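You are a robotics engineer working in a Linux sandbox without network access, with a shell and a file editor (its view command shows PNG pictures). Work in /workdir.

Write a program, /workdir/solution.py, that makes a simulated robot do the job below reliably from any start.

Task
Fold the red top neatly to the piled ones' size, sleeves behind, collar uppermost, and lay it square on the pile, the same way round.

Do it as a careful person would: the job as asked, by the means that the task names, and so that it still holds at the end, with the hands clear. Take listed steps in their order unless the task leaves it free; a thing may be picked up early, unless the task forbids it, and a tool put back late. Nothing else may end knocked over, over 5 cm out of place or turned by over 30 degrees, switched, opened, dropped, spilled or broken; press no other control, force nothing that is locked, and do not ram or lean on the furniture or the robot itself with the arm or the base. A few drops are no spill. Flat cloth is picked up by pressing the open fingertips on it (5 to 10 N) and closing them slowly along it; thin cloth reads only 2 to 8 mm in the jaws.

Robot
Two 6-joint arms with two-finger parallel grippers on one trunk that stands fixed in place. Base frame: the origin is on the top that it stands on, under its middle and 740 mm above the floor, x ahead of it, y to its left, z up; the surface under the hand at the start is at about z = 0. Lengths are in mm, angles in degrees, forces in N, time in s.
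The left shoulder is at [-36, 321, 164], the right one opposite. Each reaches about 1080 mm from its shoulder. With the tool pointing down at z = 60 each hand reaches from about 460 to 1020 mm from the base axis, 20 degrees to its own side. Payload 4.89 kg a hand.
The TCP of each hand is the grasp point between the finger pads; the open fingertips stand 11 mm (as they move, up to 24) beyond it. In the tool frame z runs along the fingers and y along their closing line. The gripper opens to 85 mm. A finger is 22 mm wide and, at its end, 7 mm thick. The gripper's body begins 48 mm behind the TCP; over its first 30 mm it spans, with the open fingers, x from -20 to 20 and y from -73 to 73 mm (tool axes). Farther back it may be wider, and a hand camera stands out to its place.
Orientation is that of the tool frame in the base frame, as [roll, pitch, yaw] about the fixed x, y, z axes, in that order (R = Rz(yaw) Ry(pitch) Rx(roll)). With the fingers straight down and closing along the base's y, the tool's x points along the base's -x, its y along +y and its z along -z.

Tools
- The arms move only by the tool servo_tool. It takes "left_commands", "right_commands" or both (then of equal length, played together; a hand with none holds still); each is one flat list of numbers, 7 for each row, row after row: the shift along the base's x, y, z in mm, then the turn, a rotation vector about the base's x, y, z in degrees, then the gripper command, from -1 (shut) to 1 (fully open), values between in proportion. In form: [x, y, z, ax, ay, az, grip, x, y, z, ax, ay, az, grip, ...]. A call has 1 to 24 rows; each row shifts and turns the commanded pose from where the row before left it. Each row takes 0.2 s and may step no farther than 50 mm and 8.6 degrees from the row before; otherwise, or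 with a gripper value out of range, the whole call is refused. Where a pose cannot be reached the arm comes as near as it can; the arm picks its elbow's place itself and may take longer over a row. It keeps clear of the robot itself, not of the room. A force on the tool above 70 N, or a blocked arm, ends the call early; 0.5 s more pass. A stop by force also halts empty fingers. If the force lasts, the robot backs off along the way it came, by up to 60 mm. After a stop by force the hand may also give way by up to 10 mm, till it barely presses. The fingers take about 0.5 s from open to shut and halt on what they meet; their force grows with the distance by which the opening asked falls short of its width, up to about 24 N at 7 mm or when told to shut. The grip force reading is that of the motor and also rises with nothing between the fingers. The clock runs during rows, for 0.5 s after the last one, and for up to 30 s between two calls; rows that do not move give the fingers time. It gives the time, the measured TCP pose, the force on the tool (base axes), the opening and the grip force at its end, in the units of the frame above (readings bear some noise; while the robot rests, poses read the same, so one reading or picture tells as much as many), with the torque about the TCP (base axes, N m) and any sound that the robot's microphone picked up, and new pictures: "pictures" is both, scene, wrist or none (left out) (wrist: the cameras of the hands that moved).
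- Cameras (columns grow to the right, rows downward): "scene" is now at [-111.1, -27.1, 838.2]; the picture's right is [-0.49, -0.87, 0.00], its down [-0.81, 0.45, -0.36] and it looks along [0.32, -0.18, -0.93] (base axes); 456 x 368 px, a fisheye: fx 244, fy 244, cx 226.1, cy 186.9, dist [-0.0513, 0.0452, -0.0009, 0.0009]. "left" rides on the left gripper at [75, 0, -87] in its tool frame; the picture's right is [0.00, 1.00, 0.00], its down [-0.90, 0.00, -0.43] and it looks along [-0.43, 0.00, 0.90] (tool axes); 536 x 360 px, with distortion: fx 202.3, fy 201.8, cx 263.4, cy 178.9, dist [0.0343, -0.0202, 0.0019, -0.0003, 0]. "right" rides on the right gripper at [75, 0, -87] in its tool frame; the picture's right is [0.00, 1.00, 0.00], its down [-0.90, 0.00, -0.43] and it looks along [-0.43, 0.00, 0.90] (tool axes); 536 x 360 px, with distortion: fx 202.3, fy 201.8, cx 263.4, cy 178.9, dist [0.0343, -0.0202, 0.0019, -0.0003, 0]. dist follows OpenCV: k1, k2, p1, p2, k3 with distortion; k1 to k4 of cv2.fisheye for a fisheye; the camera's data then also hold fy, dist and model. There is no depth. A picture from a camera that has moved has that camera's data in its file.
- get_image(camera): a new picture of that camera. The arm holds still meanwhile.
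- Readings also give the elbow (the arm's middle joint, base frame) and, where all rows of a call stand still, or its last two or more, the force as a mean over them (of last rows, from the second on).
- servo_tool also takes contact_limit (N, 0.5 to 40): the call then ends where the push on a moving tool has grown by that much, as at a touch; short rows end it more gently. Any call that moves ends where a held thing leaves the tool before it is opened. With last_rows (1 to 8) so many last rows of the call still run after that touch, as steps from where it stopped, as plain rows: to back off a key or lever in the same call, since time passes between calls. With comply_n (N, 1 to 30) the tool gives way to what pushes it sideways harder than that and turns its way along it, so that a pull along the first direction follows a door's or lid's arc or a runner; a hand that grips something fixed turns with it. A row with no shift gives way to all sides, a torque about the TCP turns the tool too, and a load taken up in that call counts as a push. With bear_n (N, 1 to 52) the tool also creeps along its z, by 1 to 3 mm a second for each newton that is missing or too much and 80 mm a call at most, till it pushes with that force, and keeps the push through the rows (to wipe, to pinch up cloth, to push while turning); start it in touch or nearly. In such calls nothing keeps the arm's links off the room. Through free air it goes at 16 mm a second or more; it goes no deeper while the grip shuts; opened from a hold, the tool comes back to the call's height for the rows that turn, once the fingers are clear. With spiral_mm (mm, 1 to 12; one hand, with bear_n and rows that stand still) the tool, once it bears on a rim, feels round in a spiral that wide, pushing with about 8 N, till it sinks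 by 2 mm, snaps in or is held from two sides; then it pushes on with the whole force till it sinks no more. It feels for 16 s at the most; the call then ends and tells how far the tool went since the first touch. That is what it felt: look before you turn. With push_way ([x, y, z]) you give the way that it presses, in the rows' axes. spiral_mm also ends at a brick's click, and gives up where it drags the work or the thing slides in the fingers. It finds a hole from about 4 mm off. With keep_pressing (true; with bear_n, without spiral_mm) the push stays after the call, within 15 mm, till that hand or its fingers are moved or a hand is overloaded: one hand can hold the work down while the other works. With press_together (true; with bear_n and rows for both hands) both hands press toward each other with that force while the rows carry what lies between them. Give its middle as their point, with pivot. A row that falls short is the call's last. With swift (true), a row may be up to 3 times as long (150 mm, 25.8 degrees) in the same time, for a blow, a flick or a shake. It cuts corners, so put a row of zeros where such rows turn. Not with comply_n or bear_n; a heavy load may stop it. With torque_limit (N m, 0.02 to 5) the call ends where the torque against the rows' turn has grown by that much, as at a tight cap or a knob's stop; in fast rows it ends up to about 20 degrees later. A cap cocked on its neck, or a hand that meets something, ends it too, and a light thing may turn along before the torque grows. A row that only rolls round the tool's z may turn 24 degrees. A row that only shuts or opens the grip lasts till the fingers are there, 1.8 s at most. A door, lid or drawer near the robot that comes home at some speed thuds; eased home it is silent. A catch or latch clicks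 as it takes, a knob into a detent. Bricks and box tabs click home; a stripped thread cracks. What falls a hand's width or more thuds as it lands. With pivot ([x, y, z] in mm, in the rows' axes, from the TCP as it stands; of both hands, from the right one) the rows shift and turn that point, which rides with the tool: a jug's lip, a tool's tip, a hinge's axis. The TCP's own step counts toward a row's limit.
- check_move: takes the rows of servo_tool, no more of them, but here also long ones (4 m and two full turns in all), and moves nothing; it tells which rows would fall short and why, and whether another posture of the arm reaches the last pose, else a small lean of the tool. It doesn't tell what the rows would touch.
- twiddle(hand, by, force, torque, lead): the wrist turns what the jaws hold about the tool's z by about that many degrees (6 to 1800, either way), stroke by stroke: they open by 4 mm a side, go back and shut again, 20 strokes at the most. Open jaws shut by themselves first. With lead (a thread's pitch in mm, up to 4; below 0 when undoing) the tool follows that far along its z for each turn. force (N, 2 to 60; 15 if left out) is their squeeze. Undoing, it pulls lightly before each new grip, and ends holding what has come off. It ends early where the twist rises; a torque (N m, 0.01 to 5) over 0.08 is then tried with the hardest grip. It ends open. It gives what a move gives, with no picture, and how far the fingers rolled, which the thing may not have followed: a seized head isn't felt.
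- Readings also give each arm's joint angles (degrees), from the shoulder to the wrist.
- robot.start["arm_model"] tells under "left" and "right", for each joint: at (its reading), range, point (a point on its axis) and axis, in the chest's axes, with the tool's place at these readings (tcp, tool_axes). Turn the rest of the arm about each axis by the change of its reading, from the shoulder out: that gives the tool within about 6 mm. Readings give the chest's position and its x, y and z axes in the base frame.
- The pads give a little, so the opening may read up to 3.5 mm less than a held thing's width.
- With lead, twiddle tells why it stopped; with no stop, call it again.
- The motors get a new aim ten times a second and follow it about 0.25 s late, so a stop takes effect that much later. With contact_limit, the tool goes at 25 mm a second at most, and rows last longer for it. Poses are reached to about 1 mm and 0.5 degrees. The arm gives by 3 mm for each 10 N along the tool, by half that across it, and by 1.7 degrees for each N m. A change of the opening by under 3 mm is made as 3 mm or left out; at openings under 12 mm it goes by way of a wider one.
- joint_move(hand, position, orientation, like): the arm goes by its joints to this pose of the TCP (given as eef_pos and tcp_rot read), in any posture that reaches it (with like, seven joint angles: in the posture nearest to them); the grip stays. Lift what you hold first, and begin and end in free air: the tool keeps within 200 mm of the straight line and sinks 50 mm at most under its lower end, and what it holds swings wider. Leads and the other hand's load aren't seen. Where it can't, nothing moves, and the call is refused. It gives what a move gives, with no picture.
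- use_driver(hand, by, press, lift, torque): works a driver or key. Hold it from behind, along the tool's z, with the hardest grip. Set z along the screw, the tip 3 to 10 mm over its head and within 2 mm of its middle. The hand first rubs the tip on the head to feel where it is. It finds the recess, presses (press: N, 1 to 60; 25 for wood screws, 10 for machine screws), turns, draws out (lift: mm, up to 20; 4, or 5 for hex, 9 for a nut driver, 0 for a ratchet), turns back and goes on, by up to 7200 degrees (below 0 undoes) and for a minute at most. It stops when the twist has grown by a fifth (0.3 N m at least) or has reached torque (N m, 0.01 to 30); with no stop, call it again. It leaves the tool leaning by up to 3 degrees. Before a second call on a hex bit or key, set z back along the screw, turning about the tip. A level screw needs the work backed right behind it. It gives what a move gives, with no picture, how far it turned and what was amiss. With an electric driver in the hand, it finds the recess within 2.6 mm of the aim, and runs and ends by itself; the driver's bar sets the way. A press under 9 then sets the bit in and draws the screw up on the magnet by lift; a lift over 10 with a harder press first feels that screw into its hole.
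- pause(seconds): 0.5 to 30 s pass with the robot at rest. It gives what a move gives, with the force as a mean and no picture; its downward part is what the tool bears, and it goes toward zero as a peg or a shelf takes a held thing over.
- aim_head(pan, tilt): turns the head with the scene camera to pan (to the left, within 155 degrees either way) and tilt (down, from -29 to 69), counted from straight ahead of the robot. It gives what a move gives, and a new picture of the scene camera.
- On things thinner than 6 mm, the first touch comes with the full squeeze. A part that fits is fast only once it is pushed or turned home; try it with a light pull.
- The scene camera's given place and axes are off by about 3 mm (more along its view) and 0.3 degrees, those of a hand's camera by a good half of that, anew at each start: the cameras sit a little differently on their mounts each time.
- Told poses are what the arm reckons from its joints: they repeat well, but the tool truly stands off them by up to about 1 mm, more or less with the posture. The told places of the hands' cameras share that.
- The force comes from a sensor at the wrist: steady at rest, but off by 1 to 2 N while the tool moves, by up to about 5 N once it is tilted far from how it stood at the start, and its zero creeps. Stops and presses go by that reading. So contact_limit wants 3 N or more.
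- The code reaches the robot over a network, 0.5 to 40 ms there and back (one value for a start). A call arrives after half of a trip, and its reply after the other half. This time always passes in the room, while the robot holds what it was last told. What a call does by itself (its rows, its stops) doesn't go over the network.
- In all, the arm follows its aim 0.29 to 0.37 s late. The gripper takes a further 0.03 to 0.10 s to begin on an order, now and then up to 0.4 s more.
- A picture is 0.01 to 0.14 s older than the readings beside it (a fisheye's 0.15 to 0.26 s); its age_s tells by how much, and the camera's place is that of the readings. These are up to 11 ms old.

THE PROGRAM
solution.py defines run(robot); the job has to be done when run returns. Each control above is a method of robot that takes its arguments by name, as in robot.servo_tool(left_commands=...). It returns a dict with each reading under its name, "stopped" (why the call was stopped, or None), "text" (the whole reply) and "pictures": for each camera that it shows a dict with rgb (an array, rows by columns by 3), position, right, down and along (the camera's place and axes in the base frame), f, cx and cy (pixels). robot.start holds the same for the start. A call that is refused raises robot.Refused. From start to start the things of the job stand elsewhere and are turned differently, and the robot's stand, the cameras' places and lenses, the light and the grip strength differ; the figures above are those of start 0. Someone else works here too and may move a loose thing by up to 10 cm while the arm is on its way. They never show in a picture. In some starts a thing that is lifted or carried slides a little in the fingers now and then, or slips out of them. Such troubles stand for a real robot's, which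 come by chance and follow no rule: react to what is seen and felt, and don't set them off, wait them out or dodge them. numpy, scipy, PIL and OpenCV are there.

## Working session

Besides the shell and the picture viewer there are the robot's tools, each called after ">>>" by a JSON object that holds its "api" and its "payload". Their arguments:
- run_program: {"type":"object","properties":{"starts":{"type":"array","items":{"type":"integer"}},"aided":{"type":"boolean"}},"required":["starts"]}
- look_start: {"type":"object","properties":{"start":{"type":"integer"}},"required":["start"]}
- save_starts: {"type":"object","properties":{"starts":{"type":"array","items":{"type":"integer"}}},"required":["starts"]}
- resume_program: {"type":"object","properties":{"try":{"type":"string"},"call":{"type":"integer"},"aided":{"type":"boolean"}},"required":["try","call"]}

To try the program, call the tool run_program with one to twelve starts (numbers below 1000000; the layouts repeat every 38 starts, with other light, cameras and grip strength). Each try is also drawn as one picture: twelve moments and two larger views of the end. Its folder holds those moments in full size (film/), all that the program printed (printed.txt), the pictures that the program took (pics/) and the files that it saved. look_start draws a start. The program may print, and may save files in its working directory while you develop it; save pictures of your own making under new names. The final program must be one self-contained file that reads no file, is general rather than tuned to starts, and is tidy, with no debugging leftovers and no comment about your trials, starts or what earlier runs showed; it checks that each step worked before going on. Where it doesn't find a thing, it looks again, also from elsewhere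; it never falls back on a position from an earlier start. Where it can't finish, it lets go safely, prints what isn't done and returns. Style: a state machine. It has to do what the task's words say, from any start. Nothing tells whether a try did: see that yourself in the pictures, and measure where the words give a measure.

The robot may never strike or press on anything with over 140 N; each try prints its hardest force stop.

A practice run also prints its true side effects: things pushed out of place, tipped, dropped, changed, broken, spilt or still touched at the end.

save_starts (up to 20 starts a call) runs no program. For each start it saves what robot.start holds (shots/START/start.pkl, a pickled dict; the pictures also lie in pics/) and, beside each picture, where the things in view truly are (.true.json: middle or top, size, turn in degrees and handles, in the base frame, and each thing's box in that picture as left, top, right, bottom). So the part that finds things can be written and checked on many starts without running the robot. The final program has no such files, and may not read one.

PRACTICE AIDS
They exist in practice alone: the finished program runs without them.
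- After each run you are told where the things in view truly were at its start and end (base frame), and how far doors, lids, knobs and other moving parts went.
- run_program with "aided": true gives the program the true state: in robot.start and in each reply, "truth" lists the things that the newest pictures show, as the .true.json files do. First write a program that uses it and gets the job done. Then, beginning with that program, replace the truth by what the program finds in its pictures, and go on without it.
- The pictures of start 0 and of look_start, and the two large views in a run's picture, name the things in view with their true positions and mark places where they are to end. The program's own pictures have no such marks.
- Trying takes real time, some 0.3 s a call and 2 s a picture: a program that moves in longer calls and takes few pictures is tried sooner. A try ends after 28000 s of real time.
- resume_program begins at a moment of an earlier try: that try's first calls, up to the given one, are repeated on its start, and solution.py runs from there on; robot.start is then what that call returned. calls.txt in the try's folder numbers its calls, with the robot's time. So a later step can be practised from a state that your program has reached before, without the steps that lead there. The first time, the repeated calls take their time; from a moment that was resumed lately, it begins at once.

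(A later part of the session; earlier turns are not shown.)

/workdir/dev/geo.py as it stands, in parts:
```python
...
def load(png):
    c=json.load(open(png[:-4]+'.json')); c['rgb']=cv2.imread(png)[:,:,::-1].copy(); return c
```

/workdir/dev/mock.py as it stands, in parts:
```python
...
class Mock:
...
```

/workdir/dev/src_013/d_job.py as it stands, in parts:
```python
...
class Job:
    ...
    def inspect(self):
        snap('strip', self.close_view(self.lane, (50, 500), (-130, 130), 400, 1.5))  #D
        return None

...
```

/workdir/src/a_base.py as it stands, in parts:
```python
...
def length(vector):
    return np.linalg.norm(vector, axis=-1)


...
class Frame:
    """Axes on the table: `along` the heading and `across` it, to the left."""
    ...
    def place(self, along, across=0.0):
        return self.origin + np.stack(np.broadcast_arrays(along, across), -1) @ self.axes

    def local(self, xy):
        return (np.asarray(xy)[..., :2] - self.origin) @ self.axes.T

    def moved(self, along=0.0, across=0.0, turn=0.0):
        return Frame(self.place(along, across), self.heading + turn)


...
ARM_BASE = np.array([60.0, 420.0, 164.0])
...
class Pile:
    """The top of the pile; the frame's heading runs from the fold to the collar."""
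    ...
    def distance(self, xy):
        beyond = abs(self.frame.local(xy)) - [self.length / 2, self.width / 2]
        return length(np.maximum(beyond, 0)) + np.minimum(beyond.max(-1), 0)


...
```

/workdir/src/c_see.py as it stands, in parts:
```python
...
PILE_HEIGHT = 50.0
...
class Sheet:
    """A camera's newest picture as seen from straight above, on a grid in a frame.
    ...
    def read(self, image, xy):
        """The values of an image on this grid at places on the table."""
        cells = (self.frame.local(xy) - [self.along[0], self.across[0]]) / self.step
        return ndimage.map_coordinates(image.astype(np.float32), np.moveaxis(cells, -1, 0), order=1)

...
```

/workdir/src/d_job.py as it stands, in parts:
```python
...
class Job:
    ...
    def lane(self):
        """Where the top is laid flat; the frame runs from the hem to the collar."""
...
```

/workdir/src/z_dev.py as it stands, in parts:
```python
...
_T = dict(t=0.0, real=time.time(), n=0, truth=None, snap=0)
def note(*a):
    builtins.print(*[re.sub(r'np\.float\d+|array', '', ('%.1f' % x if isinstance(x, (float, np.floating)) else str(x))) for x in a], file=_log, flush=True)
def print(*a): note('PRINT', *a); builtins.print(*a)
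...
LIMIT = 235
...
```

```bash
cd /workdir && cat src/d_job.py
```

```text
# ---------------------------------------------------------------- the job

HEM_GRIP = 21.0       # from a hem corner to the middle of the pinch
FOLDED_WIDTH = 196.0
SLEEVE_REACH = np.array([163.0, 370.0])  # where a spread sleeve is pinched, from the middle of the hem
TRIES = 7


def natural_side(frame):
    """+1 if the left hand works best on the frame's left, else -1."""
    return 1 if toward(frame.heading + 90) @ toward(80) > 0 else -1


def patch(along, across, room, weight=1.0):
    """Needs of free space for a rectangle."""
    return [(a, c, room, weight) for a in np.linspace(*along, 6) for c in np.linspace(*across, 4)]


def abreast(frame, along, half, height=0.0, **details):
    """Both hands side by side, closing along the frame; the left one at `half` across it."""
    return {hand: Way(at(frame.place(along, SIDE[hand] * half), height), frame.heading + 90, **details)
            for hand in HANDS}


def paired(start, moves):
    """Tracks that carry cloth between both hands, which turn with the line that joins them.

    `moves` are poses of both hands; the line never turns through the way in which the arms would cross."""
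    def line(pose):
        span = pose[LEFT].point - pose[RIGHT].point
        return np.r_[(pose[LEFT].point + pose[RIGHT].point) / 2, length(span) / 2, wrap(heading(span), 80)]

    tracks = {hand: [] for hand in HANDS}
    for before, after in zip([start, *moves], moves):
        parts = 1 + int(abs(line(after)[4] - line(before)[4]) / 25)
        for part in range(1, parts + 1):
            *middle, half, angle = line(before) + (line(after) - line(before)) * part / parts
            for hand in HANDS:
                way = after[hand] if part == parts else Way(None, 0, speed=after[hand].speed, rows=0)
                tracks[hand].append(replace(way, point=middle + at(SIDE[hand] * half * toward(angle), 0),
                                            yaw=start[hand].yaw + angle - line(start)[4]))
    return tracks


def sweep(frame, half, steps, floor=0.0):
    """Poses of both hands, passed without a stop, from (along, height, speed)."""
    return [abreast(frame, along, half, floor + height, speed=speed, rows=0) for along, height, speed in steps]


class Job:
    """The state machine: each state does one step, checks it and names the next."""

    def __init__(self, robot):
        self.room = Room()
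        self.arms = Arms(robot, self.room)
        self.places, self.chosen = None, {}
        self.spindle = None
        self.side = 1           # of the lane, for the left hand
        self.holder = RIGHT     # the hand that took hold last
        self.hang = 0.0         # the length of cloth between the hands
        self.passes = 0
        self.hem = self.hem_side = self.body = self.view = None

    # ---- where the steps are done

    def place(self, name, *arguments, **options):
        if name not in self.chosen:
            self.chosen[name], cost = self.places.choose(*arguments, **options)
            note('place', name, self.chosen[name].origin, self.chosen[name].heading, round(cost))  #D
        return self.chosen[name]

    def trail_place(self):
        """Where the holding hand trails the cloth's free end onto the table for the other."""
        holder = self.holder
        return self.place(
            'trail ' + holder, patch((-60, 120), (-50, 50), 40) + patch((120, 300), (-50, 50), 20, 0.2),
            90 * SIDE[holder] + np.arange(-30, 31, 15),
            lambda frame: [{OTHER[holder]: Way(at(frame.place(along), 0), frame.heading, LEVEL, 60)}
                           for along in (0, 180)]
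            + [{holder: Way(at(frame.place(along), height), frame.heading, ANY)}
               for along, height in ((-100, 800), (420, 350))], tries=4)

    def hem_place(self):
        """Where the hem is set down from the cuffs; the frame heads toward the hands."""
        return self.place(
            'hem', patch((-30, 130), (-145, 145), 30) + patch((130, 240), (-200, 200), 10, 0.15),
            np.r_[150:211:10.0, -30:31:10.0],
            lambda frame: [abreast(frame, 10, 120 * natural_side(frame), lean=LEVEL, width=45),
                           abreast(frame, 130, 425 * natural_side(frame), 165),
                           abreast(frame, 210, 180 * natural_side(frame), 40)],
            lambda xy, angle: 6.0 * (toward(angle)[0] > 0))

    def lane(self):
        """Where the top is laid flat; the frame runs from the hem to the collar."""
        side = self.side
        return self.place(
            'lane', patch((0, 120), (-142, 142), 22) + patch((120, BODY_LENGTH), (-165, 165), 12, 0.7)
            + patch((BODY_LENGTH, 490), (-165, 165), 22, 0.5),
            [angle for angle in np.arange(-180, 180, 7.5) if natural_side(Frame(np.zeros(2), angle)) == side],
            lambda frame: [abreast(frame, 15, 120 * side, lean=LEVEL, width=45), abreast(frame, 500, 120 * side, 490),
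                           abreast(frame, BODY_LENGTH - 35, 74 * side, lean=LEVEL, width=56)], tries=6)

    def swap_place(self):
        """Where the hem can be taken with either hand on either corner."""
        return self.place(
            'swap', patch((-20, 90), (-145, 145), 30) + patch((90, 260), (-160, 160), 15, 0.4),
            np.r_[-120:-79:10.0, 60:101:10.0],
            lambda frame: [abreast(frame, 10, 120 * side, lean=LEVEL, width=45) for side in (1, -1)], tries=6)

    # ---- looking

    def close_view(self, frame, along, across, distance, step=2.0, height=3.0):
        """A sheet of a part of the table from the right hand's camera, filled in from the head's."""
        arms = self.arms
        wide = across[1] - across[0] > along[1] - along[0]
        goal = arms.view(RIGHT, at(frame.place(np.mean(along), np.mean(across)), height), distance,
                         frame.heading + (0 if wide else 90))
        arms.travel({RIGHT: goal, LEFT: arms.rest(LEFT)}, 'both')
        along, across = (np.add(span, [-70 * step, 70 * step]) for span in (along, across))
        return Sheet(arms, RIGHT, frame, along, across, step, height).filled_from(
            Sheet(arms, 'scene', frame, along, across, step, height))

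    def look_at_pile(self):
        """Find the pile anew, and which way its collar points."""
        arms, room = self.arms, self.room
        sheet = overview(arms, 42)
        if sheet.area(sheet.blue()) < 9000:
            raise Setback('the pile is not to be seen')
        frame = fit_rectangle(sheet, sheet.blue(), 0)[0]
        for distance, turn in ((270, 0), (220, 90)):
            sheet = self.close_view(frame.moved(turn=turn), (-100, 100), (-101, 101), distance, 1.0, 42)
            pile, clearness = find_pile(sheet, frame.heading)
            note('pile', pile, 1000 * clearness)  #D
            snap('pile', sheet)  #D
            if clearness > 0.004:
                room.pile = pile
                return
        raise Setback('the collar of the pile is not to be seen')

    def find_hem(self, sheet):
        found = find_hem(sheet, sheet.red())
        note('hem', found and (found[0].origin, round(found[0].heading), round(found[1]), round(found[2], 1)))  #D
        snap('hem', sheet, found and [found[0].place(0, c * found[1] / 2) for c in (-1, 1)])  #D
        if found is None or found[2] > 14:
            raise Setback('the hem does not lie open')
        return found[:2]

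    # ---- states: getting ready

    def survey(self):
        """Find the table's edges and what stands in the way of the shoulders."""
        arms, room = self.arms, self.room
        arms.park()
        for pan in (-12, 15, -40):
            arms.aim_head(pan, 69)
            room.edges = find_edges(overview(arms))
            if len(room.edges) >= 2:
                break
        else:
            raise Setback('the edges of the table are not to be seen')
        self.look_for_spindle()
        return self.clear_shoulder if room.pan_limit[LEFT] < 70 else self.choose_places

    def look_for_spindle(self):
        self.spindle = find_spindle(overview(self.arms, 15))
        self.room.pan_limit = {hand: pan_limit(hand, self.spindle) for hand in HANDS}
        note('spindle', self.spindle, self.room.pan_limit)  #D

    def clear_shoulder(self):
        """The left shoulder would knock the brush stand: slide that a little farther off, by its spindle."""
        arms = self.arms
        away = self.spindle - ARM_BASE[:2]
        shift = at(away * ((SHOULDER_SWEEP + 7) / length(away) - 1), 0)
        grip = Way(at(self.spindle - 10 * toward(-10), 30), 170.0, 40 * toward(-10), 46.0)
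        moved = replace(grip, point=grip.point + shift, width=0, speed=12)
        arms.travel({LEFT: Way(at(ARM_BASE[:2] + 450 * toward(50), 330), 0.0, (0.0, 0.0), OPEN),
                     RIGHT: grip.raised(125)})
        grip, moved = (replace(way, yaw=arms.here[RIGHT].yaw) for way in (grip, moved))
        arms.run({RIGHT: [grip, replace(grip, width=0)]}, 'both')
        if 4 < arms.opening(RIGHT) < 20:
            arms.run({RIGHT: [moved]})
        opened = replace(arms.here[RIGHT], width=34, speed=48)
        arms.run({RIGHT: [opened, opened.raised(125)]})
        arms.park(pictures='scene')
        self.look_for_spindle()
        return self.choose_places

    def choose_places(self):
        """Read the pile, and see which hand will have to hold which side of the top there."""
        self.look_at_pile()
        self.places, self.chosen = Places(self.room), {}
        pile = self.room.pile
        self.side = min((1, -1), key=lambda side: sum(
            plan_tracks(self.room, {hand: [way] for hand, way in pose.items()}, flips=(0, 180)).cost
            for pose in sweep(pile.frame, -74 * side, ((-170, 125, 48), (40, 20, 48)), pile.height)))
        note('side', self.side)  #D
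        return self.take_heap

    # ---- states: shaking out

    def take_heap(self):
        """Pinch an outlying end of the heap."""
        arms = self.arms
        arms.park(pictures='scene')
        sheet = overview(arms, 12)
        mask = sheet.red()
        if sheet.area(mask) < 6000:
            raise Setback('the red top is not to be seen')
        border, peaks, turn = find_corners(sheet, mask)
        middle = sheet.xy[mask].mean(0)
        options = []
        for i in sorted(peaks, key=lambda i: -length(border[i] - middle))[:4]:
            near = sheet.xy[mask][length(sheet.xy[mask] - border[i]) < 45].mean(0)
            height = 2 if self.room.pile.distance(near) > 15 else self.room.pile.height + 3
            for hand in HANDS:
                plan = plan_tracks(self.room, {hand: [Way(at(near, height), heading(near - border[i]), LEVEL, 60)]},
                                   arms.links(OTHER[hand]), (0, 180, 45, -45))
                options.append((plan.cost - length(border[i] - middle) / 4 + 4 * (hand == LEFT), hand, plan.ways[hand][0]))
        _, self.holder, grip = min(options, key=lambda option: option[0])
        arms.pinch({self.holder: grip})
        self.passes = 0
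        return self.hand_over

    def hand_over(self):
        """Let the cloth hang, trail its lowest end onto the table and pinch that with the other hand."""
        arms, holder, taker = self.arms, self.holder, OTHER[self.holder]
        place = self.trail_place()
        if taker in arms.holding:
            start = arms.here[holder]
            arms.carry({holder: [start.raised(max(220 - start.point[2], 1), lean=FREE, speed=80)]})
            self.bring_over_table(place.place(150), 0.5)
            arms.holding.discard(taker)
            arms.run({taker: [replace(arms.here[taker], width=60)]})
            arms.park([taker])
        start = arms.here[holder]
        arms.follow(min((arms.plan_on({holder: [
            start.raised(max(300 - start.point[2], 1), lean=ANY, speed=80, rows=0),
            Way(at(place.place(-100), 800), start.yaw + turn, ANY, speed=90),
            Way(at(place.place(-100), 799), start.yaw + turn, ANY, rows=2),
            Way(at(place.place(420), 350), start.yaw + turn, ANY, speed=55)]}) for turn in (0, -80, 80)),
            key=lambda plan: plan.cost), 'scene')
        sheet = Sheet(arms, 'scene', place, (-200, 480), (-190, 190), 3, 3)
        mask = sheet.red()
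        if not mask.any():
            start = arms.here[holder]
            arms.carry({holder: [replace(start, point=at(place.place(470), 170), lean=ANY)]}, 'scene')
            sheet = Sheet(arms, 'scene', place, (-200, 480), (-190, 190), 3, 3)
            mask = sheet.red()
        if not mask.any():
            raise Setback('the end of the cloth is not to be seen')
        grip, way, end = find_tip(sheet, mask, place.place(700))
        self.hang = length(end - arms.here[holder].point[:2]) + arms.here[holder].point[2] - 60
        note('tip', place.local(end), way - place.heading, 'hang', self.hang)  #D
        snap('tip', sheet, [grip, end])  #D
        plan = plan_tracks(self.room, {taker: [Way(at(grip, 1), way, LEVEL, 64)]}, arms.links(holder), (0, 180, 25, -25))
        arms.pinch({taker: plan.ways[taker][0]})
        self.holder, self.passes = taker, self.passes + 1
        if self.passes > 5:
            raise Setback('no cuff was found')
        return self.stretch if self.hang > 600 else self.hand_over

    def bring_over_table(self, middle, share):
        """Draw the hands that hold cloth toward a place, so that nothing falls beside the table."""
        arms = self.arms
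        tracks = {}
        for hand in arms.holding:
            way = arms.here[hand]
            offset = way.point[:2] - middle
            if length(offset) > 200:
                tracks[hand] = [replace(way, point=at(middle + offset * max(share, 180 / length(offset)), way.point[2]),
                                        lean=ANY, speed=90)]
        if tracks:
            arms.carry(tracks)

    def stretch(self):
        """Pull the cuffs apart so that the body hangs out, and set its hem down flat."""
        arms = self.arms
        place = self.hem_place()
        side = natural_side(place)
        yaw = {hand: wrap(place.heading + 90, arms.here[hand].yaw, 180) for hand in HANDS}

        def tracks(moves):
            return {hand: [replace(abreast(place, along, side * wide, height, speed=speed, rows=0)[hand], yaw=yaw[hand])
                           for along, wide, height, speed in moves] for hand in HANDS}

        half = np.clip(self.hang / 2 + 25, 320, 385)
        arms.carry({hand: [arms.here[hand].raised(max(200 - arms.here[hand].point[2], 1), lean=ANY, speed=70, rows=0), *ways]
                    for hand, ways in tracks([(-40, half, 470, 80)]).items()})
        outward = {hand: at(SIDE[hand] * side * place.axes[1], 0) for hand in HANDS}
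        stopped = arms.play({hand: [replace(arms.here[hand], point=arms.here[hand].point + (460 - half) * outward[hand], speed=8)]
                             for hand in HANDS}, 'scene', contact_limit=4.0)
        half = length(arms.here[LEFT].point - arms.here[RIGHT].point) / 2
        note('taut', bool(stopped), 2 * half)  #D
        if half < 395:
            return self.hand_over
        half -= 4
        arms.carry(tracks([(-60, half, 335, 60), (-35, half, 278, 40), (60, half - 3, 225, 35), (130, half - 8, 165, 35),
                           (195, 300, 100, 48), (210, 180, 40, 48)]))
        arms.release(HANDS, 55, 90)
        self.hem, self.hem_side = place, side
        return self.take_hem

    def lift_by_hem(self, hem, width, side, landing):
        """Pinch the hem's corners, let the top hang from them, and lay it down as `landing(half)` tells."""
        half = width / 2 - HEM_GRIP
        grips = abreast(hem, 10, side * half, 0.5, lean=LEVEL, width=42)
        moves = sweep(hem, side * half, ((40, 200, 60), (150, 560, 80))) + landing(half + 1)
        self.arms.follow(self.arms.pinch_for(grips, paired(grips, moves)))
        self.arms.release(HANDS)

    def take_hem(self):
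        """Take the top by its hem and lay it flat in the lane."""
        hem, width = self.find_hem(self.close_view(self.hem, (-90, 150), (-200, 200), 400))
        if abs(wrap(hem.heading - self.hem.heading)) > 45:
            raise Setback('the hem does not lie as it was put down')
        lane, side = self.lane(), self.side
        self.lift_by_hem(hem, width, self.hem_side, lambda half: [
            abreast(lane, 500, side * half, 560, speed=70), abreast(lane, 500, side * half, 500, rows=3),
            *sweep(lane, side * half, ((470, 440, 40), (415, 378, 35), (310, 325, 35), (20, 22, 40)))])
        return self.read_face

    def read_face(self):
        """See that the top lies flat, and whether its back is up."""
        lane = self.lane()
        self.view = sheet = self.close_view(lane, (0, 500), (-170, 170), 420)
        hem, width = self.find_hem(sheet)
        self.hem, self.hem_side = hem, self.side
        neck, misfit = find_neck(sheet, sheet.red(), hem.moved(300))
        reach = length(neck.origin - hem.origin)
        note('neck', neck.origin, neck.heading, 'misfit', misfit, 'reach', reach)  #D
        if misfit > 6 or not BODY_LENGTH - 45 < reach < BODY_LENGTH + 25:
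            raise Setback('the top does not lie flat')
        self.body = Frame(neck.origin, heading(neck.origin - hem.origin)).moved(-BODY_LENGTH)
        sheet = self.close_view(neck, (-70, 10), (-80, 80), 190, 1.0)
        neck, misfit = find_neck(sheet, sheet.red(), neck.moved(-90))
        front = front_shows(sheet, sheet.red(), neck)
        note('front', 1000 * front, 'misfit', misfit, 'TRUE', true_front(self.body))  #D
        snap('neck', sheet)  #D
        front = true_front(self.body) or front  #D
        if front < 0:
            return self.fold_sleeves
        place = self.swap_place()
        self.lift_by_hem(hem, width, self.side, lambda half: [
            abreast(place, 210, self.side * half, 560, speed=80),
            *sweep(place, self.side * half, ((210, 420, 70), (150, 160, 60), (20, 22, 40)))])
        self.hem, self.hem_side = place, -self.side
        return self.take_hem

    # ---- states: folding

    def fold_sleeves(self):
        """Draw each sleeve across the back, which folds that side in, and lay it down along the body."""
        arms, body, sheet = self.arms, self.body, self.view
        mask, local = sheet.red(), body.local(sheet.xy)
        for side in (-1, 1):
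            sleeve = mask & (side * local[..., 1] > 60) & (local[..., 0] > 390 - 0.3 * np.maximum(abs(local[..., 1]) - 150, 0))
            if sheet.area(sleeve) < 1200:
                raise Setback('a cuff is not to be seen')
            grip, way, end = find_tip(sheet, sleeve, body.place(250, side * 150))
            note('cuff', side, body.local(grip), body.local(end), wrap(way - body.heading))  #D
            across = np.sqrt((SLEEVE_REACH[1] - FOLDED_WIDTH / 2) ** 2 - 90 ** 2) - FOLDED_WIDTH / 2
            steps = ((body.local(grip)[0] - 50, 125, 130, 15, 60), (320, 30, 215, 70, 60), (205, -85, 175, 115, 50),
                     (SLEEVE_REACH[0] - 5, -across, 90, 125, 35), (105, -75, 80, 150, 48), (95, -10, 22, 165, 48))
            options = []
            for hand in HANDS:
                start = Way(at(grip, 1), way, LEVEL, 64)
                ways = [Way(at(body.place(along, side * off), height), way - side * turn, speed=speed, rows=0)
                        for along, off, height, turn, speed in steps]
                ways[3].rows = 1
                plan = plan_tracks(self.room, refine({hand: [start, *ways]}), arms.resting_links(OTHER[hand]), (0, 180))
                options.append((plan.cost, hand, plan))
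            _, hand, plan = min(options, key=lambda option: option[0])
            arms.pinch({hand: plan.ways[hand][0]})
            k = next(i for i, w in enumerate(plan.ways[hand]) if i and w.rows)  #D
            arms.follow(replace(plan, ways={hand: plan.ways[hand][:k + 1]}), 'scene')  #D
            snap('pull', Sheet(arms, 'scene', body, (-60, 560), (-260, 260), 2, 3))  #D
            plan = replace(plan, ways={hand: plan.ways[hand][k:]})  #D
            arms.follow(plan)
            arms.release([hand], 50)
        return self.lay_on_pile

    def lay_on_pile(self):
        """Hang the top from its folded shoulders, lay its lower half on the pile and fold the upper half over it."""
        arms, body = self.arms, self.body
        arms.park(pictures='scene')
        self.look_at_pile()
        sheet = self.close_view(body, (60, 440), (-130, 130), 330, 1.5)
        mask = sheet.red()
        snap('folded', sheet)  #D
        sides = np.array([border_run(sheet, mask, body.moved(turn=90 * side), -side * np.arange(290, 361, 10.0), 200)
                          for side in (1, -1)])
        left, right = np.median(sides, 1)
        note('sides', sides)  #D
        if abs(left + right - FOLDED_WIDTH) > 45:
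            raise Setback('the sides are not folded in as they should be')
        body = body.moved(across=(left - right) / 2)
        half = (left + right) / 2 - 24
        tops = 300 + border_run(sheet, mask, body.moved(300), np.array([half, -half]), 160)
        note('tops', tops, 'half', half)  #D
        along = np.clip(tops.mean() - 21, 360, 395)
        grips = abreast(body, along, self.side * half, 0.5, lean=LEVEL, width=56)
        hang = along - 25
        pile, across = self.room.pile, -self.side * (half + 1)
        hem, collar = 104, 100 - (BODY_LENGTH - hang)
        moves = (sweep(body, self.side * half, ((along - 50, 110, 45), (200, hang + 90, 60)))
                 + [abreast(pile.frame, hem + 8, across, pile.height + hang + 40, speed=50),
                    abreast(pile.frame, hem + 8, across, pile.height + hang + 20, rows=5)]
                 + sweep(pile.frame, across, ((hem - 5, hang - 5, 25), (hem - 55, hang - 28, 25), (hem - 120, hang - 62, 30),
                                              (hem - 215, hang - 152, 30), (hem - 280, 125, 30)), pile.height))
        moves[-1] = {hand: replace(way, rows=1) for hand, way in moves[-1].items()}
        moves += sweep(pile.frame, across, ((-115, 148, 30), (-35, 120, 30)), pile.height)
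        moves += [abreast(pile.frame, collar - back, across, pile.height + height, speed=25, rows=0,
                          liked=35 * pile.frame.axes[0]) for back, height in ((18, 62), (0, 20))]
        plan = arms.pinch_for(grips, paired(grips, moves))
        plan = staged(arms, plan)  #D
        arms.follow(plan, 'scene')
        arms.holding.clear()
        outward = at(pile.frame.axes[0], 0)
        arms.run({hand: [replace(arms.here[hand], point=arms.here[hand].point + out * outward + [0, 0, up], width=20, speed=20)
                         for out, up in ((1, 0), (2, 0), (35, 12))] for hand in HANDS})
        arms.carry({hand: [arms.here[hand].raised(70, lean=ANY, speed=60)] for hand in HANDS})
        return self.verify

    def verify(self):
        pile = self.room.pile
        sheet = self.close_view(pile.frame, (-110, 110), (-111, 111), 300, 1.0, pile.height + 8)
        snap('final', sheet)  #D
        frame, long, wide = fit_rectangle(sheet, sheet.red(), pile.frame.heading)
        note('FINAL', pile.frame.local(frame.origin), frame.heading - pile.frame.heading, long, wide)  #D
        self.arms.park()
        return None

    def recover(self):
        """Put down whatever the hands hold and begin again."""
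        arms = self.arms
        if arms.holding and max(arms.here[hand].point[2] for hand in arms.holding) > 100:
            self.bring_over_table(self.trail_place().place(120), 0.3)
            arms.carry({hand: [arms.here[hand].raised(min(160 - arms.here[hand].point[2], -1), lean=ANY, speed=90)]
                        for hand in arms.holding})
        arms.holding.clear()
        arms.run({hand: [replace(arms.here[hand], width=max(arms.here[hand].width, 50))] for hand in HANDS})
        return self.take_heap if self.places else self.survey

    def run(self):
        state, setbacks = self.survey, 0
        while state is not None:
            note('STATE', state.__name__)  #D
            try:
                state = state()
            except Setback as trouble:
                setbacks += 1
                print(f'{state.__name__}: {trouble}')
                if setbacks >= TRIES:
                    print('Not done: the top is not folded on the pile.')
                    return
                state = self.recover


def run(robot):
    Job(robot).run()
```

```bash
cd /workdir && cat src/z_dev.py && cat dev/mock.py && cat dev/mock_more.py && cat dev/build.py; nproc; free -g
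```

```text
# ================= dev only
import os, re, time, builtins, traceback, json
np.set_printoptions(precision=0, suppress=True, linewidth=250)
_log = open('log.txt', 'a')
_T = dict(t=0.0, real=time.time(), n=0, truth=None, snap=0)
def note(*a):
    builtins.print(*[re.sub(r'np\.float\d+|array', '', ('%.1f' % x if isinstance(x, (float, np.floating)) else str(x))) for x in a], file=_log, flush=True)
def print(*a): note('PRINT', *a); builtins.print(*a)
def _variant():
    m = re.search(r'(\d+)_start(\d+)', os.getcwd())
    if not m: return 0
    os.makedirs('/workdir/dev/var', exist_ok=True)
    return VARIANTS.get(int(m.group(2)), int(m.group(2)))
VARIANTS = {}
def snap(name, sheet, points=None):
    im = np.clip(sheet.rgb, 0, 255).astype(np.uint8)[:, :, ::-1].copy(); im[~sheet.seen] //= 2
    for p in (points if points is not None else []):
        a, c = sheet.frame.local(np.asarray(p)); cv2.circle(im, (int((c - sheet.across[0]) / sheet.step), int((a - sheet.along[0]) / sheet.step)), 3, (0, 255, 255), -1)
    _T['snap'] += 1
    base = 's%02d_%s' % (_T['snap'], name)
    cv2.imwrite(base + '.png', im[::-1, ::-1])
    np.savez_compressed(base + '.npz', tint=sheet.tint.astype(np.float16), rgb=sheet.rgb.astype(np.float16), seen=sheet.seen, on_table=sheet.on_table, along=sheet.along, across=sheet.across, frame=np.r_[sheet.frame.origin, sheet.frame.heading], truth=json.dumps(_T['truth']))
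def explain(arms, plan):
    if plan.gap > 5: return
    worst = (99,)
    L = {}
    for h in HANDS:
        ways = plan.ways.get(h, [arms.here[h]]); P = [w.pose() for w in ways]
        L[h] = posture(h, np.array([p[0] for p in P]), np.array([p[1] for p in P]))
    for h, ways in plan.ways.items():
        j, slack, links = L[h]; trunk = {n: np.float32(e)[:, :, None] for n, e in TRUNK.items()}
        G = {'joint': slack, 'room': arms.room.gap(h, j, links)}
        G.update({a + '-' + b: clearance(links, {**links, **trunk}, [(a, b)]) for a, b in SELF_PAIRS})
        G.update({a + '/' + b: clearance(links, L[OTHER[h]][2], [(a, b)]) for a, b in ARM_PAIRS})
        for k, g in G.items():
            i = g.argmin()
            if g[i] < worst[0]: worst = (float(g[i]), k, h, int(i), len(g), ways[i].point, ways[i].lean, j[:, i])
    note('  plan', round(plan.cost), round(plan.gap), *worst)
def true_front(body):
    t = _T['truth']
    if not t: return 0
    c = np.array(t['own_corners']); d = body.axes[0]; e = (c[3] - c[2])[:2]
    return float(np.sign(d[0] * e[1] - d[1] * e[0]))
def staged(arms, plan):
    """play a two-hand plan stop by stop, with pictures"""
    while True:
        ks = [i for i, w in enumerate(plan.ways[LEFT][:-1]) if i and w.rows and not (plan.ways[LEFT][i + 1].rows > 1)]
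        if not ks: return plan
        k = ks[0]
        arms.follow(replace(plan, ways={h: w[:k + 1] for h, w in plan.ways.items()}), 'both')
        plan = replace(plan, ways={h: w[k:] for h, w in plan.ways.items()}, gap=9)
class TimeUp(Exception): pass
LIMIT = 235
class _Proxy:
    def __init__(s, r): s.r = r; s.start = r.start; s.Refused = getattr(r, 'Refused', Exception)
    def __getattr__(s, name):
        def call(**k):
            if _T['t'] > LIMIT: raise TimeUp()
            r = getattr(s.r, name)(**k); _T['n'] += 1; _T['t'] = r.get('time_s', _T['t'])
            if 'left_eef_pos' in r:
                ex = [l for l in r['text'].split('\n') if l and not re.match(r'(time_s|left_|right_|chest|head|(left|right) joints)', l)]
                ex = [l for l in ex if l != _T.get('ex')]
                for l in ex:
                    if 'hardest' in l: _T['ex'] = l
                rows = len(k.get('left_commands') or k.get('right_commands') or []) // 7
                note('#%d %s%d t=%.1f r=%d' % (_T['n'], name[:5], rows, r['time_s'], time.time() - _T['real']), *['%s w%.1f f%s' % (np.array(r[h + '_eef_pos']), r[h + '_width'], np.array(r[h + '_wrist_force'])) for h in HANDS], *ex)
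            for t in r.get('truth') or []:
                if 'own_corners' in t:
                    _T['truth'] = t; note('      T', *[np.array(c) for c in t['own_corners']], 'neck', np.array(t['neck']), t['lies_open'])
            return r
        return call
def run(robot):
    global VARIANT
    VARIANT = _variant()
    try: Job(_Proxy(robot)).run()
    except TimeUp: note('TIME UP')
    except Exception: note(traceback.format_exc()); builtins.print('EXC')
"""dry run without the simulator: perfect arm, start picture, faked perception"""
import sys,os,pickle,time,json
os.makedirs('/tmp/mock',exist_ok=True); os.chdir('/tmp/mock'); open('log.txt','w')
exec(open('/workdir/solution.py').read())
class Mock:
    def __init__(s,n):
        s.start=pickle.load(open(f'/workdir/shots/{n}/start.pkl','rb')); s.r=dict(s.start); s.t=0; s.c=time.process_time()
    def servo_tool(s,**k):
        r=dict(s.r); r['text']=''; r['stopped']=None
        if 'contact_limit' in k: k={q:(v[:7*7] if 'comm' in q else v) for q,v in k.items()}; r['stopped']='touch'
        for h in HANDS:
            if h+'_commands' in k:
                rows=np.reshape(k[h+'_commands'],(-1,7)); p=np.array(r[h+'_eef_pos']); R=Rotation.from_euler('xyz',r[h+'_tcp_rot'],degrees=True); m=3 if k.get('swift') else 1
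                assert len(rows)<=24 and length(rows[:,:3]).max()<=50*m and length(rows[:,3:6]).max()<=8.6*m and abs(rows[:,6]).max()<=1,rows
                for w in rows: p=p+w[:3]; R=Rotation.from_rotvec(w[3:6],degrees=True)*R
                r[h+'_eef_pos']=p; r[h+'_tcp_rot']=R.as_euler('xyz',degrees=True); r[h+'_width']=max((rows[-1,6]+1)*42.5,2.5)
        s.t+=.2*len(rows)+.5+time.process_time()-s.c; s.c=time.process_time(); r['time_s']=s.t; s.r=r; return r
    def aim_head(s,**k): return s.r
    def get_image(s,**k): return s.r
hanging_length=lambda a,h: 600 if JOB.passes==0 else 800
def find_tip(sh,m,away):
    f=JOB.chosen['trail '+next(iter(JOB.arms.holding))]; return f.place(40),f.heading,f.place(15 if JOB.passes<2 else -60)
def find_hem(sh,m): return JOB.hem,283,0
exec(open('/workdir/dev/mock_more.py').read())
for n in map(int,sys.argv[1:]):
    VARIANT=0; note('=====',n); JOB=Job(_Proxy(Mock(n))); c=time.process_time(); JOB.run(); note('cpu',time.process_time()-c)
import sys,re,glob
parts=sorted(glob.glob('/workdir/src/[a-y]_*.py')); s=''.join(open(f).read() for f in parts)
if len(sys.argv)>1 and sys.argv[1]=='final': s=''.join(l for l in s.splitlines(True) if not l.rstrip().endswith('#D'))
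else: s+=open('/workdir/src/z_dev.py').read()
compile(s,'solution.py','exec'); open('/workdir/solution.py','w').write(s); print(len(s.splitlines()),'lines')
2
               total        used        free      shared  buff/cache   available
Mem:               3           0           3           0           0           3
Swap:              0           0           0
```

```bash
cd /workdir && ls shots/1 shots/1/pics && python3 -c "
import json;d=json.load(open('shots/1/pics/000_scene.true.json'));print(d)" | head -c 2500; ls runs
```

```text
shots/1:
pics
start.pkl

shots/1/pics:
000_left.json
000_left.png
000_left.true.json
000_right.json
000_right.png
000_right.true.json
000_scene.json
000_scene.png
000_scene.true.json
{'time_s': 0.0, 'things': [{'name': 'red thermal top', 'centre': [305.0, -30.0, 27.0], 'corners': [[169.0, -32.0, 3.0], [270.0, -115.0, 1.0], [405.0, -48.0, 23.0], [271.0, 63.0, 13.0]], 'top_z': 76.0, 'own_corners': [[400.0, -45.0, 2.0], [171.0, -29.0, 4.0], [259.0, -5.0, 1.0], [321.0, -23.0, 1.0]], 'lies_open': 0.16, 'neck': [242.0, -95.0, 2.0], 'box': [168, 191, 215, 251]}, {'name': 'folded blue thermal top', 'centre': [568.0, -310.0, 39.0], 'size': [203.0, 204.0, 26.0], 'yaw': 118.0, 'tilt': 0, 'foot_top_z': [26.0, 52.0], 'box': [208, 125, 265, 169]}, {'name': 'folded green thermal top', 'centre': [574.0, -319.0, 13.0], 'size': [203.0, 204.0, 26.0], 'yaw': 115.0, 'tilt': 0, 'foot_top_z': [-2.0, 28.0], 'box': [208, 144, 264, 171]}]}
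002_start1
004_start1
005_start19
005_start24
005_start5
005_start8
006_start0
006_start1
006_start11
006_start16
006_start18
006_start2
006_start21
006_start32
006_start5
006_start8
007_start21
008_start0
009_start21
010_start21
011_start21
012_start12
012_start13
012_start14
012_start16
012_start18
012_start3
012_start7
012_start9
013_start1
013_start10
013_start14
013_start16
013_start17
013_start2
013_start21
013_start26
013_start28
013_start3
013_start33
013_start6
```

```bash
cd /workdir && python3 - <<'E'
s=open('dev/mock.py').read()
a=s.index('hanging_length='); b=s.index("exec(open('/workdir/dev/mock_more.py')")
s=s[:a]+s[b:]
s=s.replace("VARIANT=0; note('=====',n);","VARIANT=0; N=n; FLIPS=[1]; note('=====',n); _T['t']=0; LIMIT=1e9;")
open('dev/mock.py','w').write(s)
open('dev/mock_more.py','w').write('''
def _truth(name):
    return [t for t in json.load(open(f'/workdir/shots/{N}/pics/000_scene.true.json'))['things'] if name in t['name']]
def state():
    import inspect
    return [f.function for f in inspect.stack(0)]
def find_pile(sheet, near):
    t=_truth('blue')
    if not t: t=[dict(centre=[560,-300],yaw=118)]
    return Pile(Frame(np.array(t[0]['centre'][:2]), t[0]['yaw']+90), 195,195,PILE_HEIGHT), 1
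_blue=Sheet.blue
_red=Sheet.red
def red(s):
    st=state()
    if 'take_heap' in st: return _red(s)
    if 'fold_sleeves' in st or 'lay_on_pile' in st:
        l=JOB.body.local(s.xy)
        if 'lay_on_pile' in st: return (abs(l[...,1])<98)&(l[...,0]>0)&(l[...,0]<405)
        return (abs(l[...,1])<165)&(l[...,0]>0)&(l[...,0]<400)|(abs(abs(l[...,1])-130)<30)&(l[...,0]>300)&(l[...,0]<490)
    if 'verify' in st: return JOB.room.pile.distance(s.xy)<0
    return np.ones(s.seen.shape,bool)
Sheet.red=red
_tip=find_tip
def find_tip(sh,m,away):
    if 'hand_over' not in state(): return _tip(sh,m,away)
    f=JOB.chosen['trail '+JOB.holder]; a=[170,0,0][min(JOB.passes,2)]
    return f.place(a+25),f.heading,f.place(a)
def find_hem(sh,m): return (JOB.lane() if 'read_face' in state() else JOB.hem),283,0
def find_neck(sh,m,start): return JOB.lane().moved(415),0
def front_shows(sh,m,n): return FLIPS.pop() if FLIPS else -1
_spindle=find_spindle
def find_spindle(sh):
    p=_spindle(sh)
    if 'clear_shoulder' in state():
        a=p-ARM_BASE[:2]; p=ARM_BASE[:2]+a*231/length(a)
    return p
def snap(*a): pass
def servo_fix(f):
    def g(s,**k):
        r=f(s,**k)
        if 'clear_shoulder' in state() and r['right_width']<3: r['right_width']=10
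        return r
    return g
Mock.servo_tool=servo_fix(Mock.servo_tool)
''')
E
python3 dev/build.py && time python3 dev/mock.py 1 2>&1 | tail -20; cut -c1-220 /tmp/mock/log.txt
```

```text
1474 lines
===== 1
STATE survey
#1 servo3 t=1.2 r=0 [450. 470. 340.] w85.0 f[0. 0. 0.] [ 450. -470.  340.] w85.0 f[0. 0. 0.]
#2 aim_h0 t=1.2 r=0 [450. 470. 340.] w85.0 f[0. 0. 0.] [ 450. -470.  340.] w85.0 f[0. 0. 0.]
spindle [-71. 273.] {'left': 24.206035012154892, 'right': 150.0}
STATE clear_shoulder
#3 servo3 t=3.9 r=1 [349. 765. 340.] w85.0 f[0. 0. 0.] [ 450. -470.  340.] w85.0 f[0. 0. 0.]
  plan 253 -9 -9.0 wrist/upper right 13 15 [-81. 275. 155.] [39. -7.] [ 76.  28.  88. 112. 130. -95.]
#4 servo11 t=6.9 r=1 [349. 765. 340.] w85.0 f[0. 0. 0.] [-67. 272. 178.] w46.0 f[0. 0. 0.]
#5 servo4 t=8.2 r=1 [349. 765. 340.] w85.0 f[0. 0. 0.] [-66. 272.  56.] w10.0 f[0. 0. 0.]
#6 servo3 t=9.3 r=1 [349. 765. 340.] w85.0 f[0. 0. 0.] [-88. 247.  56.] w10.0 f[0. 0. 0.]
#7 servo4 t=10.6 r=1 [349. 765. 340.] w85.0 f[0. 0. 0.] [-89. 247. 180.] w34.0 f[0. 0. 0.]
#8 servo10 t=13.4 r=2 [450. 470. 340.] w85.0 f[0. 0. 0.] [ 450. -470.  353.] w34.0 f[0. 0. 0.]
spindle [-94. 248.] {'left': 150.0, 'right': 150.0}
STATE choose_places
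#9 servo8 t=15.8 r=2 [450. 470. 340.] w85.0 f[0. 0. 0.] [ 562. -306.  222.] w85.0 f[0. 0. 0.]
pile Pile(frame=Frame(origin=([ 568., -310.]), heading=208.0), length=195, width=195, height=50.0) 1000
side 1
STATE take_heap
#10 servo8 t=18.5 r=3 [450. 470. 340.] w85.0 f[0. 0. 0.] [ 450. -470.  340.] w85.0 f[0. 0. 0.]
#11 servo10 t=21.4 r=3 [450. 470. 340.] w85.0 f[0. 0. 0.] [192. -27.  66.] w60.0 f[0. 0. 0.]
#12 servo4 t=22.7 r=3 [450. 470. 340.] w85.0 f[0. 0. 0.] [192. -27.  26.] w2.5 f[0. 0. 0.]
STATE hand_over
place trail right [180. 140.] -75 3
#13 servo24 t=28.3 r=3 [450. 470. 340.] w85.0 f[0. 0. 0.] [ 278. -186.  441.] w2.5 f[0. 0. 0.]
#14 servo2 t=29.2 r=3 [450. 470. 340.] w85.0 f[0. 0. 0.] [ 301. -261.  373.] w2.5 f[0. 0. 0.]
tip [170.   0.] 0 hang 540.0
#15 servo6 t=31.2 r=4 [230. -48.  64.] w64.0 f[0. 0. 0.] [ 301. -261.  373.] w2.5 f[0. 0. 0.]
#16 servo4 t=32.5 r=4 [230. -48.  25.] w2.5 f[0. 0. 0.] [ 301. -261.  373.] w2.5 f[0. 0. 0.]
STATE hand_over
place trail left [ 140. -120.] 60 2
#17 servo3 t=33.7 r=4 [230. -48. 244.] w2.5 f[0. 0. 0.] [ 301. -261.  373.] w2.5 f[0. 0. 0.]
#18 servo1 t=34.5 r=4 [230. -48. 244.] w2.5 f[0. 0. 0.] [ 275. -161.  372.] w2.5 f[0. 0. 0.]
#19 servo1 t=35.2 r=4 [230. -48. 244.] w2.5 f[0. 0. 0.] [ 272. -162.  384.] w60.0 f[0. 0. 0.]
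#20 servo5 t=36.7 r=4 [230. -48. 244.] w2.5 f[0. 0. 0.] [ 450. -470.  349.] w60.0 f[0. 0. 0.]
#21 servo22 t=42.0 r=4 [348. 246. 375.] w2.5 f[0. 0. 0.] [ 450. -470.  349.] w60.0 f[0. 0. 0.]
tip [0. 0.] 0 hang 710.0
  plan 114 -6 -6.4 room right 10 11 [152. -98.  46.] [0. 0.] [ 50.  -9. 145. 135.  90. -10.]
#22 servo7 t=44.2 r=5 [348. 246. 375.] w2.5 f[0. 0. 0.] [152. -98.  64.] w64.0 f[0. 0. 0.]
#23 servo4 t=45.5 r=5 [348. 246. 375.] w2.5 f[0. 0. 0.] [152. -98.  25.] w2.5 f[0. 0. 0.]
STATE stretch
place hem [440. -40.] 210.0 0
#24 servo11 t=48.8 r=5 [285. 309. 494.] w2.5 f[0. 0. 0.] [ 666. -346.  495.] w2.5 f[0. 0. 0.]
#25 servo10 t=50.7 r=5 [257. 358. 494.] w2.5 f[0. 0. 0.] [ 694. -395.  495.] w2.5 f[0. 0. 0.]
ASTRAY left 24 [245. 378. 470.] [0. 0.]
ASTRAY right 24 [ 705. -418.  470.] [4. 6.]
taut True 872.0
#26 servo16 t=54.6 r=5 [170.   8.  65.] w2.5 f[0. 0. 0.] [ 350. -304.   65.] w2.5 f[0. 0. 0.]
#27 servo5 t=56.1 r=5 [169.   9. 151.] w55.0 f[0. 0. 0.] [ 353. -305.  155.] w55.0 f[0. 0. 0.]
STATE take_hem
#28 servo5 t=57.9 r=6 [450. 470. 350.] w55.0 f[0. 0. 0.] [414. -55. 313.] w85.0 f[0. 0. 0.]
hem (([440., -40.]), 210, 283, 0)
place lane [180. 200.] -60.0 2
#29 servo5 t=61.2 r=8 [371.  59.  68.] w42.0 f[0. 0. 0.] [ 492. -149.   68.] w42.0 f[0. 0. 0.]
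#30 servo4 t=62.5 r=8 [371.  59.  25.] w2.5 f[0. 0. 0.] [ 492. -149.   25.] w2.5 f[0. 0. 0.]
#31 servo24 t=67.8 r=8 [476. -70. 387.] w2.5 f[0. 0. 0.] [ 282. -194.  389.] w2.5 f[0. 0. 0.]
#32 servo13 t=70.9 r=8 [295. 243.  46.] w2.5 f[0. 0. 0.] [ 91. 122.  48.] w2.5 f[0. 0. 0.]
#33 servo4 t=72.3 r=8 [295. 243. 116.] w24.0 f[0. 0. 0.] [ 91. 122. 119.] w24.0 f[0. 0. 0.]
STATE read_face
#34 servo8 t=74.6 r=8 [450. 470. 354.] w24.0 f[0. 0. 0.] [305. -17. 333.] w85.0 f[0. 0. 0.]
hem (([180., 200.]), -60, 283, 0)
neck [ 388. -159.] -60.0 misfit 0 reach 415.0
#35 servo5 t=76.3 r=8 [450. 470. 354.] w24.0 f[0. 0. 0.] [ 373. -133.  103.] w85.0 f[0. 0. 0.]
front 1000 misfit 0 TRUE 0
place swap [320. -60.] -120.0 0
#36 servo14 t=81.3 r=10 [289. 252.  68.] w42.0 f[0. 0. 0.] [ 82. 132.  68.] w42.0 f[0. 0. 0.]
#37 servo4 t=82.6 r=10 [289. 252.  25.] w2.5 f[0. 0. 0.] [ 82. 132.  25.] w2.5 f[0. 0. 0.]
#38 servo24 t=87.9 r=10 [ 396. -183.  103.] w2.5 f[0. 0. 0.] [184. -58. 103.] w2.5 f[0. 0. 0.]
#39 servo2 t=88.8 r=10 [ 423. -141.   49.] w2.5 f[0. 0. 0.] [209. -14.  47.] w2.5 f[0. 0. 0.]
#40 servo4 t=90.1 r=10 [ 420. -141.  118.] w24.0 f[0. 0. 0.] [208. -17. 118.] w24.0 f[0. 0. 0.]
STATE take_hem
#41 servo11 t=93.3 r=10 [450. 470. 354.] w24.0 f[0. 0. 0.] [265. -16. 314.] w85.0 f[0. 0. 0.]
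hem (([320., -60.]), -120, 283, 0)
#42 servo6 t=95.8 r=11 [211.  -8.  68.] w42.0 f[0. 0. 0.] [ 421. -130.   68.] w42.0 f[0. 0. 0.]
#43 servo4 t=97.1 r=11 [211.  -8.  25.] w2.5 f[0. 0. 0.] [ 421. -130.   25.] w2.5 f[0. 0. 0.]
#44 servo24 t=102.4 r=11 [ 513. -135.  455.] w2.5 f[0. 0. 0.] [ 318. -261.  458.] w2.5 f[0. 0. 0.]
#45 servo16 t=106.1 r=11 [295. 243.  46.] w2.5 f[0. 0. 0.] [ 91. 122.  48.] w2.5 f[0. 0. 0.]
#46 servo4 t=107.4 r=11 [295. 243. 116.] w24.0 f[0. 0. 0.] [ 91. 122. 119.] w24.0 f[0. 0. 0.]
STATE read_face
#47 servo8 t=109.8 r=11 [450. 470. 354.] w24.0 f[0. 0. 0.] [305. -17. 333.] w85.0 f[0. 0. 0.]
hem (([180., 200.]), -60, 283, 0)
neck [ 388. -159.] -60.0 misfit 0 reach 415.0
#48 servo5 t=111.4 r=12 [450. 470. 354.] w24.0 f[0. 0. 0.] [ 373. -133.  103.] w85.0 f[0. 0. 0.]
front -1000 misfit 0 TRUE 0
STATE fold_sleeves
cuff -1 [ 468. -122.] [ 488. -102.] -168.7
#49 servo8 t=114.3 r=12 [ 309. -266.   64.] w64.0 f[0. 0. 0.] [ 450. -470.  340.] w85.0 f[0. 0. 0.]
#50 servo4 t=115.6 r=12 [ 309. -266.   25.] w2.5 f[0. 0. 0.] [ 450. -470.  340.] w85.0 f[0. 0. 0.]
#51 servo17 t=119.5 r=12 [396. 143. 114.] w2.5 f[0. 0. 0.] [ 450. -470.  340.] w85.0 f[0. 0. 0.]
#52 servo5 t=121.0 r=12 [236. 123.  46.] w2.5 f[0. 0. 0.] [ 450. -470.  340.] w85.0 f[0. 0. 0.]
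#53 servo4 t=122.4 r=12 [236. 123. 113.] w50.0 f[0. 0. 0.] [ 450. -470.  340.] w85.0 f[0. 0. 0.]
cuff 1 [468. 121.] [488. 100.] 168.2
#54 servo4 t=124.1 r=13 [ 519. -145.   64.] w64.0 f[0. 0. 0.] [ 450. -470.  340.] w85.0 f[0. 0. 0.]
#55 servo4 t=125.4 r=13 [ 519. -145.   25.] w2.5 f[0. 0. 0.] [ 450. -470.  340.] w85.0 f[0. 0. 0.]
#56 servo16 t=129.1 r=13 [125. -16. 115.] w2.5 f[0. 0. 0.] [ 450. -470.  340.] w85.0 f[0. 0. 0.]
#57 servo5 t=130.7 r=13 [222. 113.  47.] w2.5 f[0. 0. 0.] [ 450. -470.  340.] w85.0 f[0. 0. 0.]
#58 servo4 t=132.0 r=13 [222. 113. 116.] w50.0 f[0. 0. 0.] [ 450. -470.  340.] w85.0 f[0. 0. 0.]
STATE lay_on_pile
#59 servo5 t=133.7 r=13 [450. 470. 351.] w50.0 f[0. 0. 0.] [ 450. -470.  340.] w85.0 f[0. 0. 0.]
#60 servo8 t=136.0 r=13 [450. 470. 351.] w50.0 f[0. 0. 0.] [ 562. -306.  222.] w85.0 f[0. 0. 0.]
pile Pile(frame=Frame(origin=([ 568., -310.]), heading=208.0), length=195, width=195, height=50.0) 1000
#61 servo9 t=138.7 r=14 [450. 470. 351.] w50.0 f[0. 0. 0.] [305. -17. 243.] w85.0 f[0. 0. 0.]
sides [[98. 99. 98. 98. 99. 98. 98. 99.]
 [98. 98. 98. 98. 98. 98. 98. 98.]]
tops [405. 405.] half 74.0
#62 servo9 t=142.0 r=15 [438. -95.  66.] w56.0 f[0. 0. 0.] [ 309. -169.   66.] w56.0 f[0. 0. 0.]
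#63 servo4 t=143.4 r=15 [438. -95.  25.] w2.5 f[0. 0. 0.] [ 310. -169.   25.] w2.5 f[0. 0. 0.]
#64 servo24 t=148.7 r=15 [ 429. -288.  463.] w2.5 f[0. 0. 0.] [ 504. -429.  461.] w2.5 f[0. 0. 0.]
#65 servo2 t=149.6 r=15 [ 429. -288.  455.] w2.5 f[0. 0. 0.] [ 504. -429.  453.] w2.5 f[0. 0. 0.]
#66 servo14 t=152.9 r=15 [ 687. -158.  200.] w2.5 f[0. 0. 0.] [ 757. -296.  200.] w2.5 f[0. 0. 0.]
#67 servo11 t=155.6 r=15 [ 485. -270.   93.] w2.5 f[0. 0. 0.] [ 551. -404.   91.] w2.5 f[0. 0. 0.]
#68 servo4 t=156.9 r=15 [ 454. -286.  110.] w20.0 f[0. 0. 0.] [ 520. -421.  109.] w20.0 f[0. 0. 0.]
#69 servo2 t=157.8 r=15 [ 455. -284.  180.] w20.0 f[0. 0. 0.] [ 523. -421.  180.] w20.0 f[0. 0. 0.]
STATE verify
#70 servo7 t=160.2 r=15 [450. 470. 354.] w20.0 f[0. 0. 0.] [ 595. -310.  271.] w85.0 f[0. 0. 0.]
FINAL [0. 0.] 0.0 195.0 195.0
#71 servo2 t=161.3 r=15 [450. 470. 354.] w20.0 f[0. 0. 0.] [ 450. -470.  340.] w85.0 f[0. 0. 0.]
cpu 15.9
real	0m16.882s
user	0m16.375s
sys	0m0.312s
```

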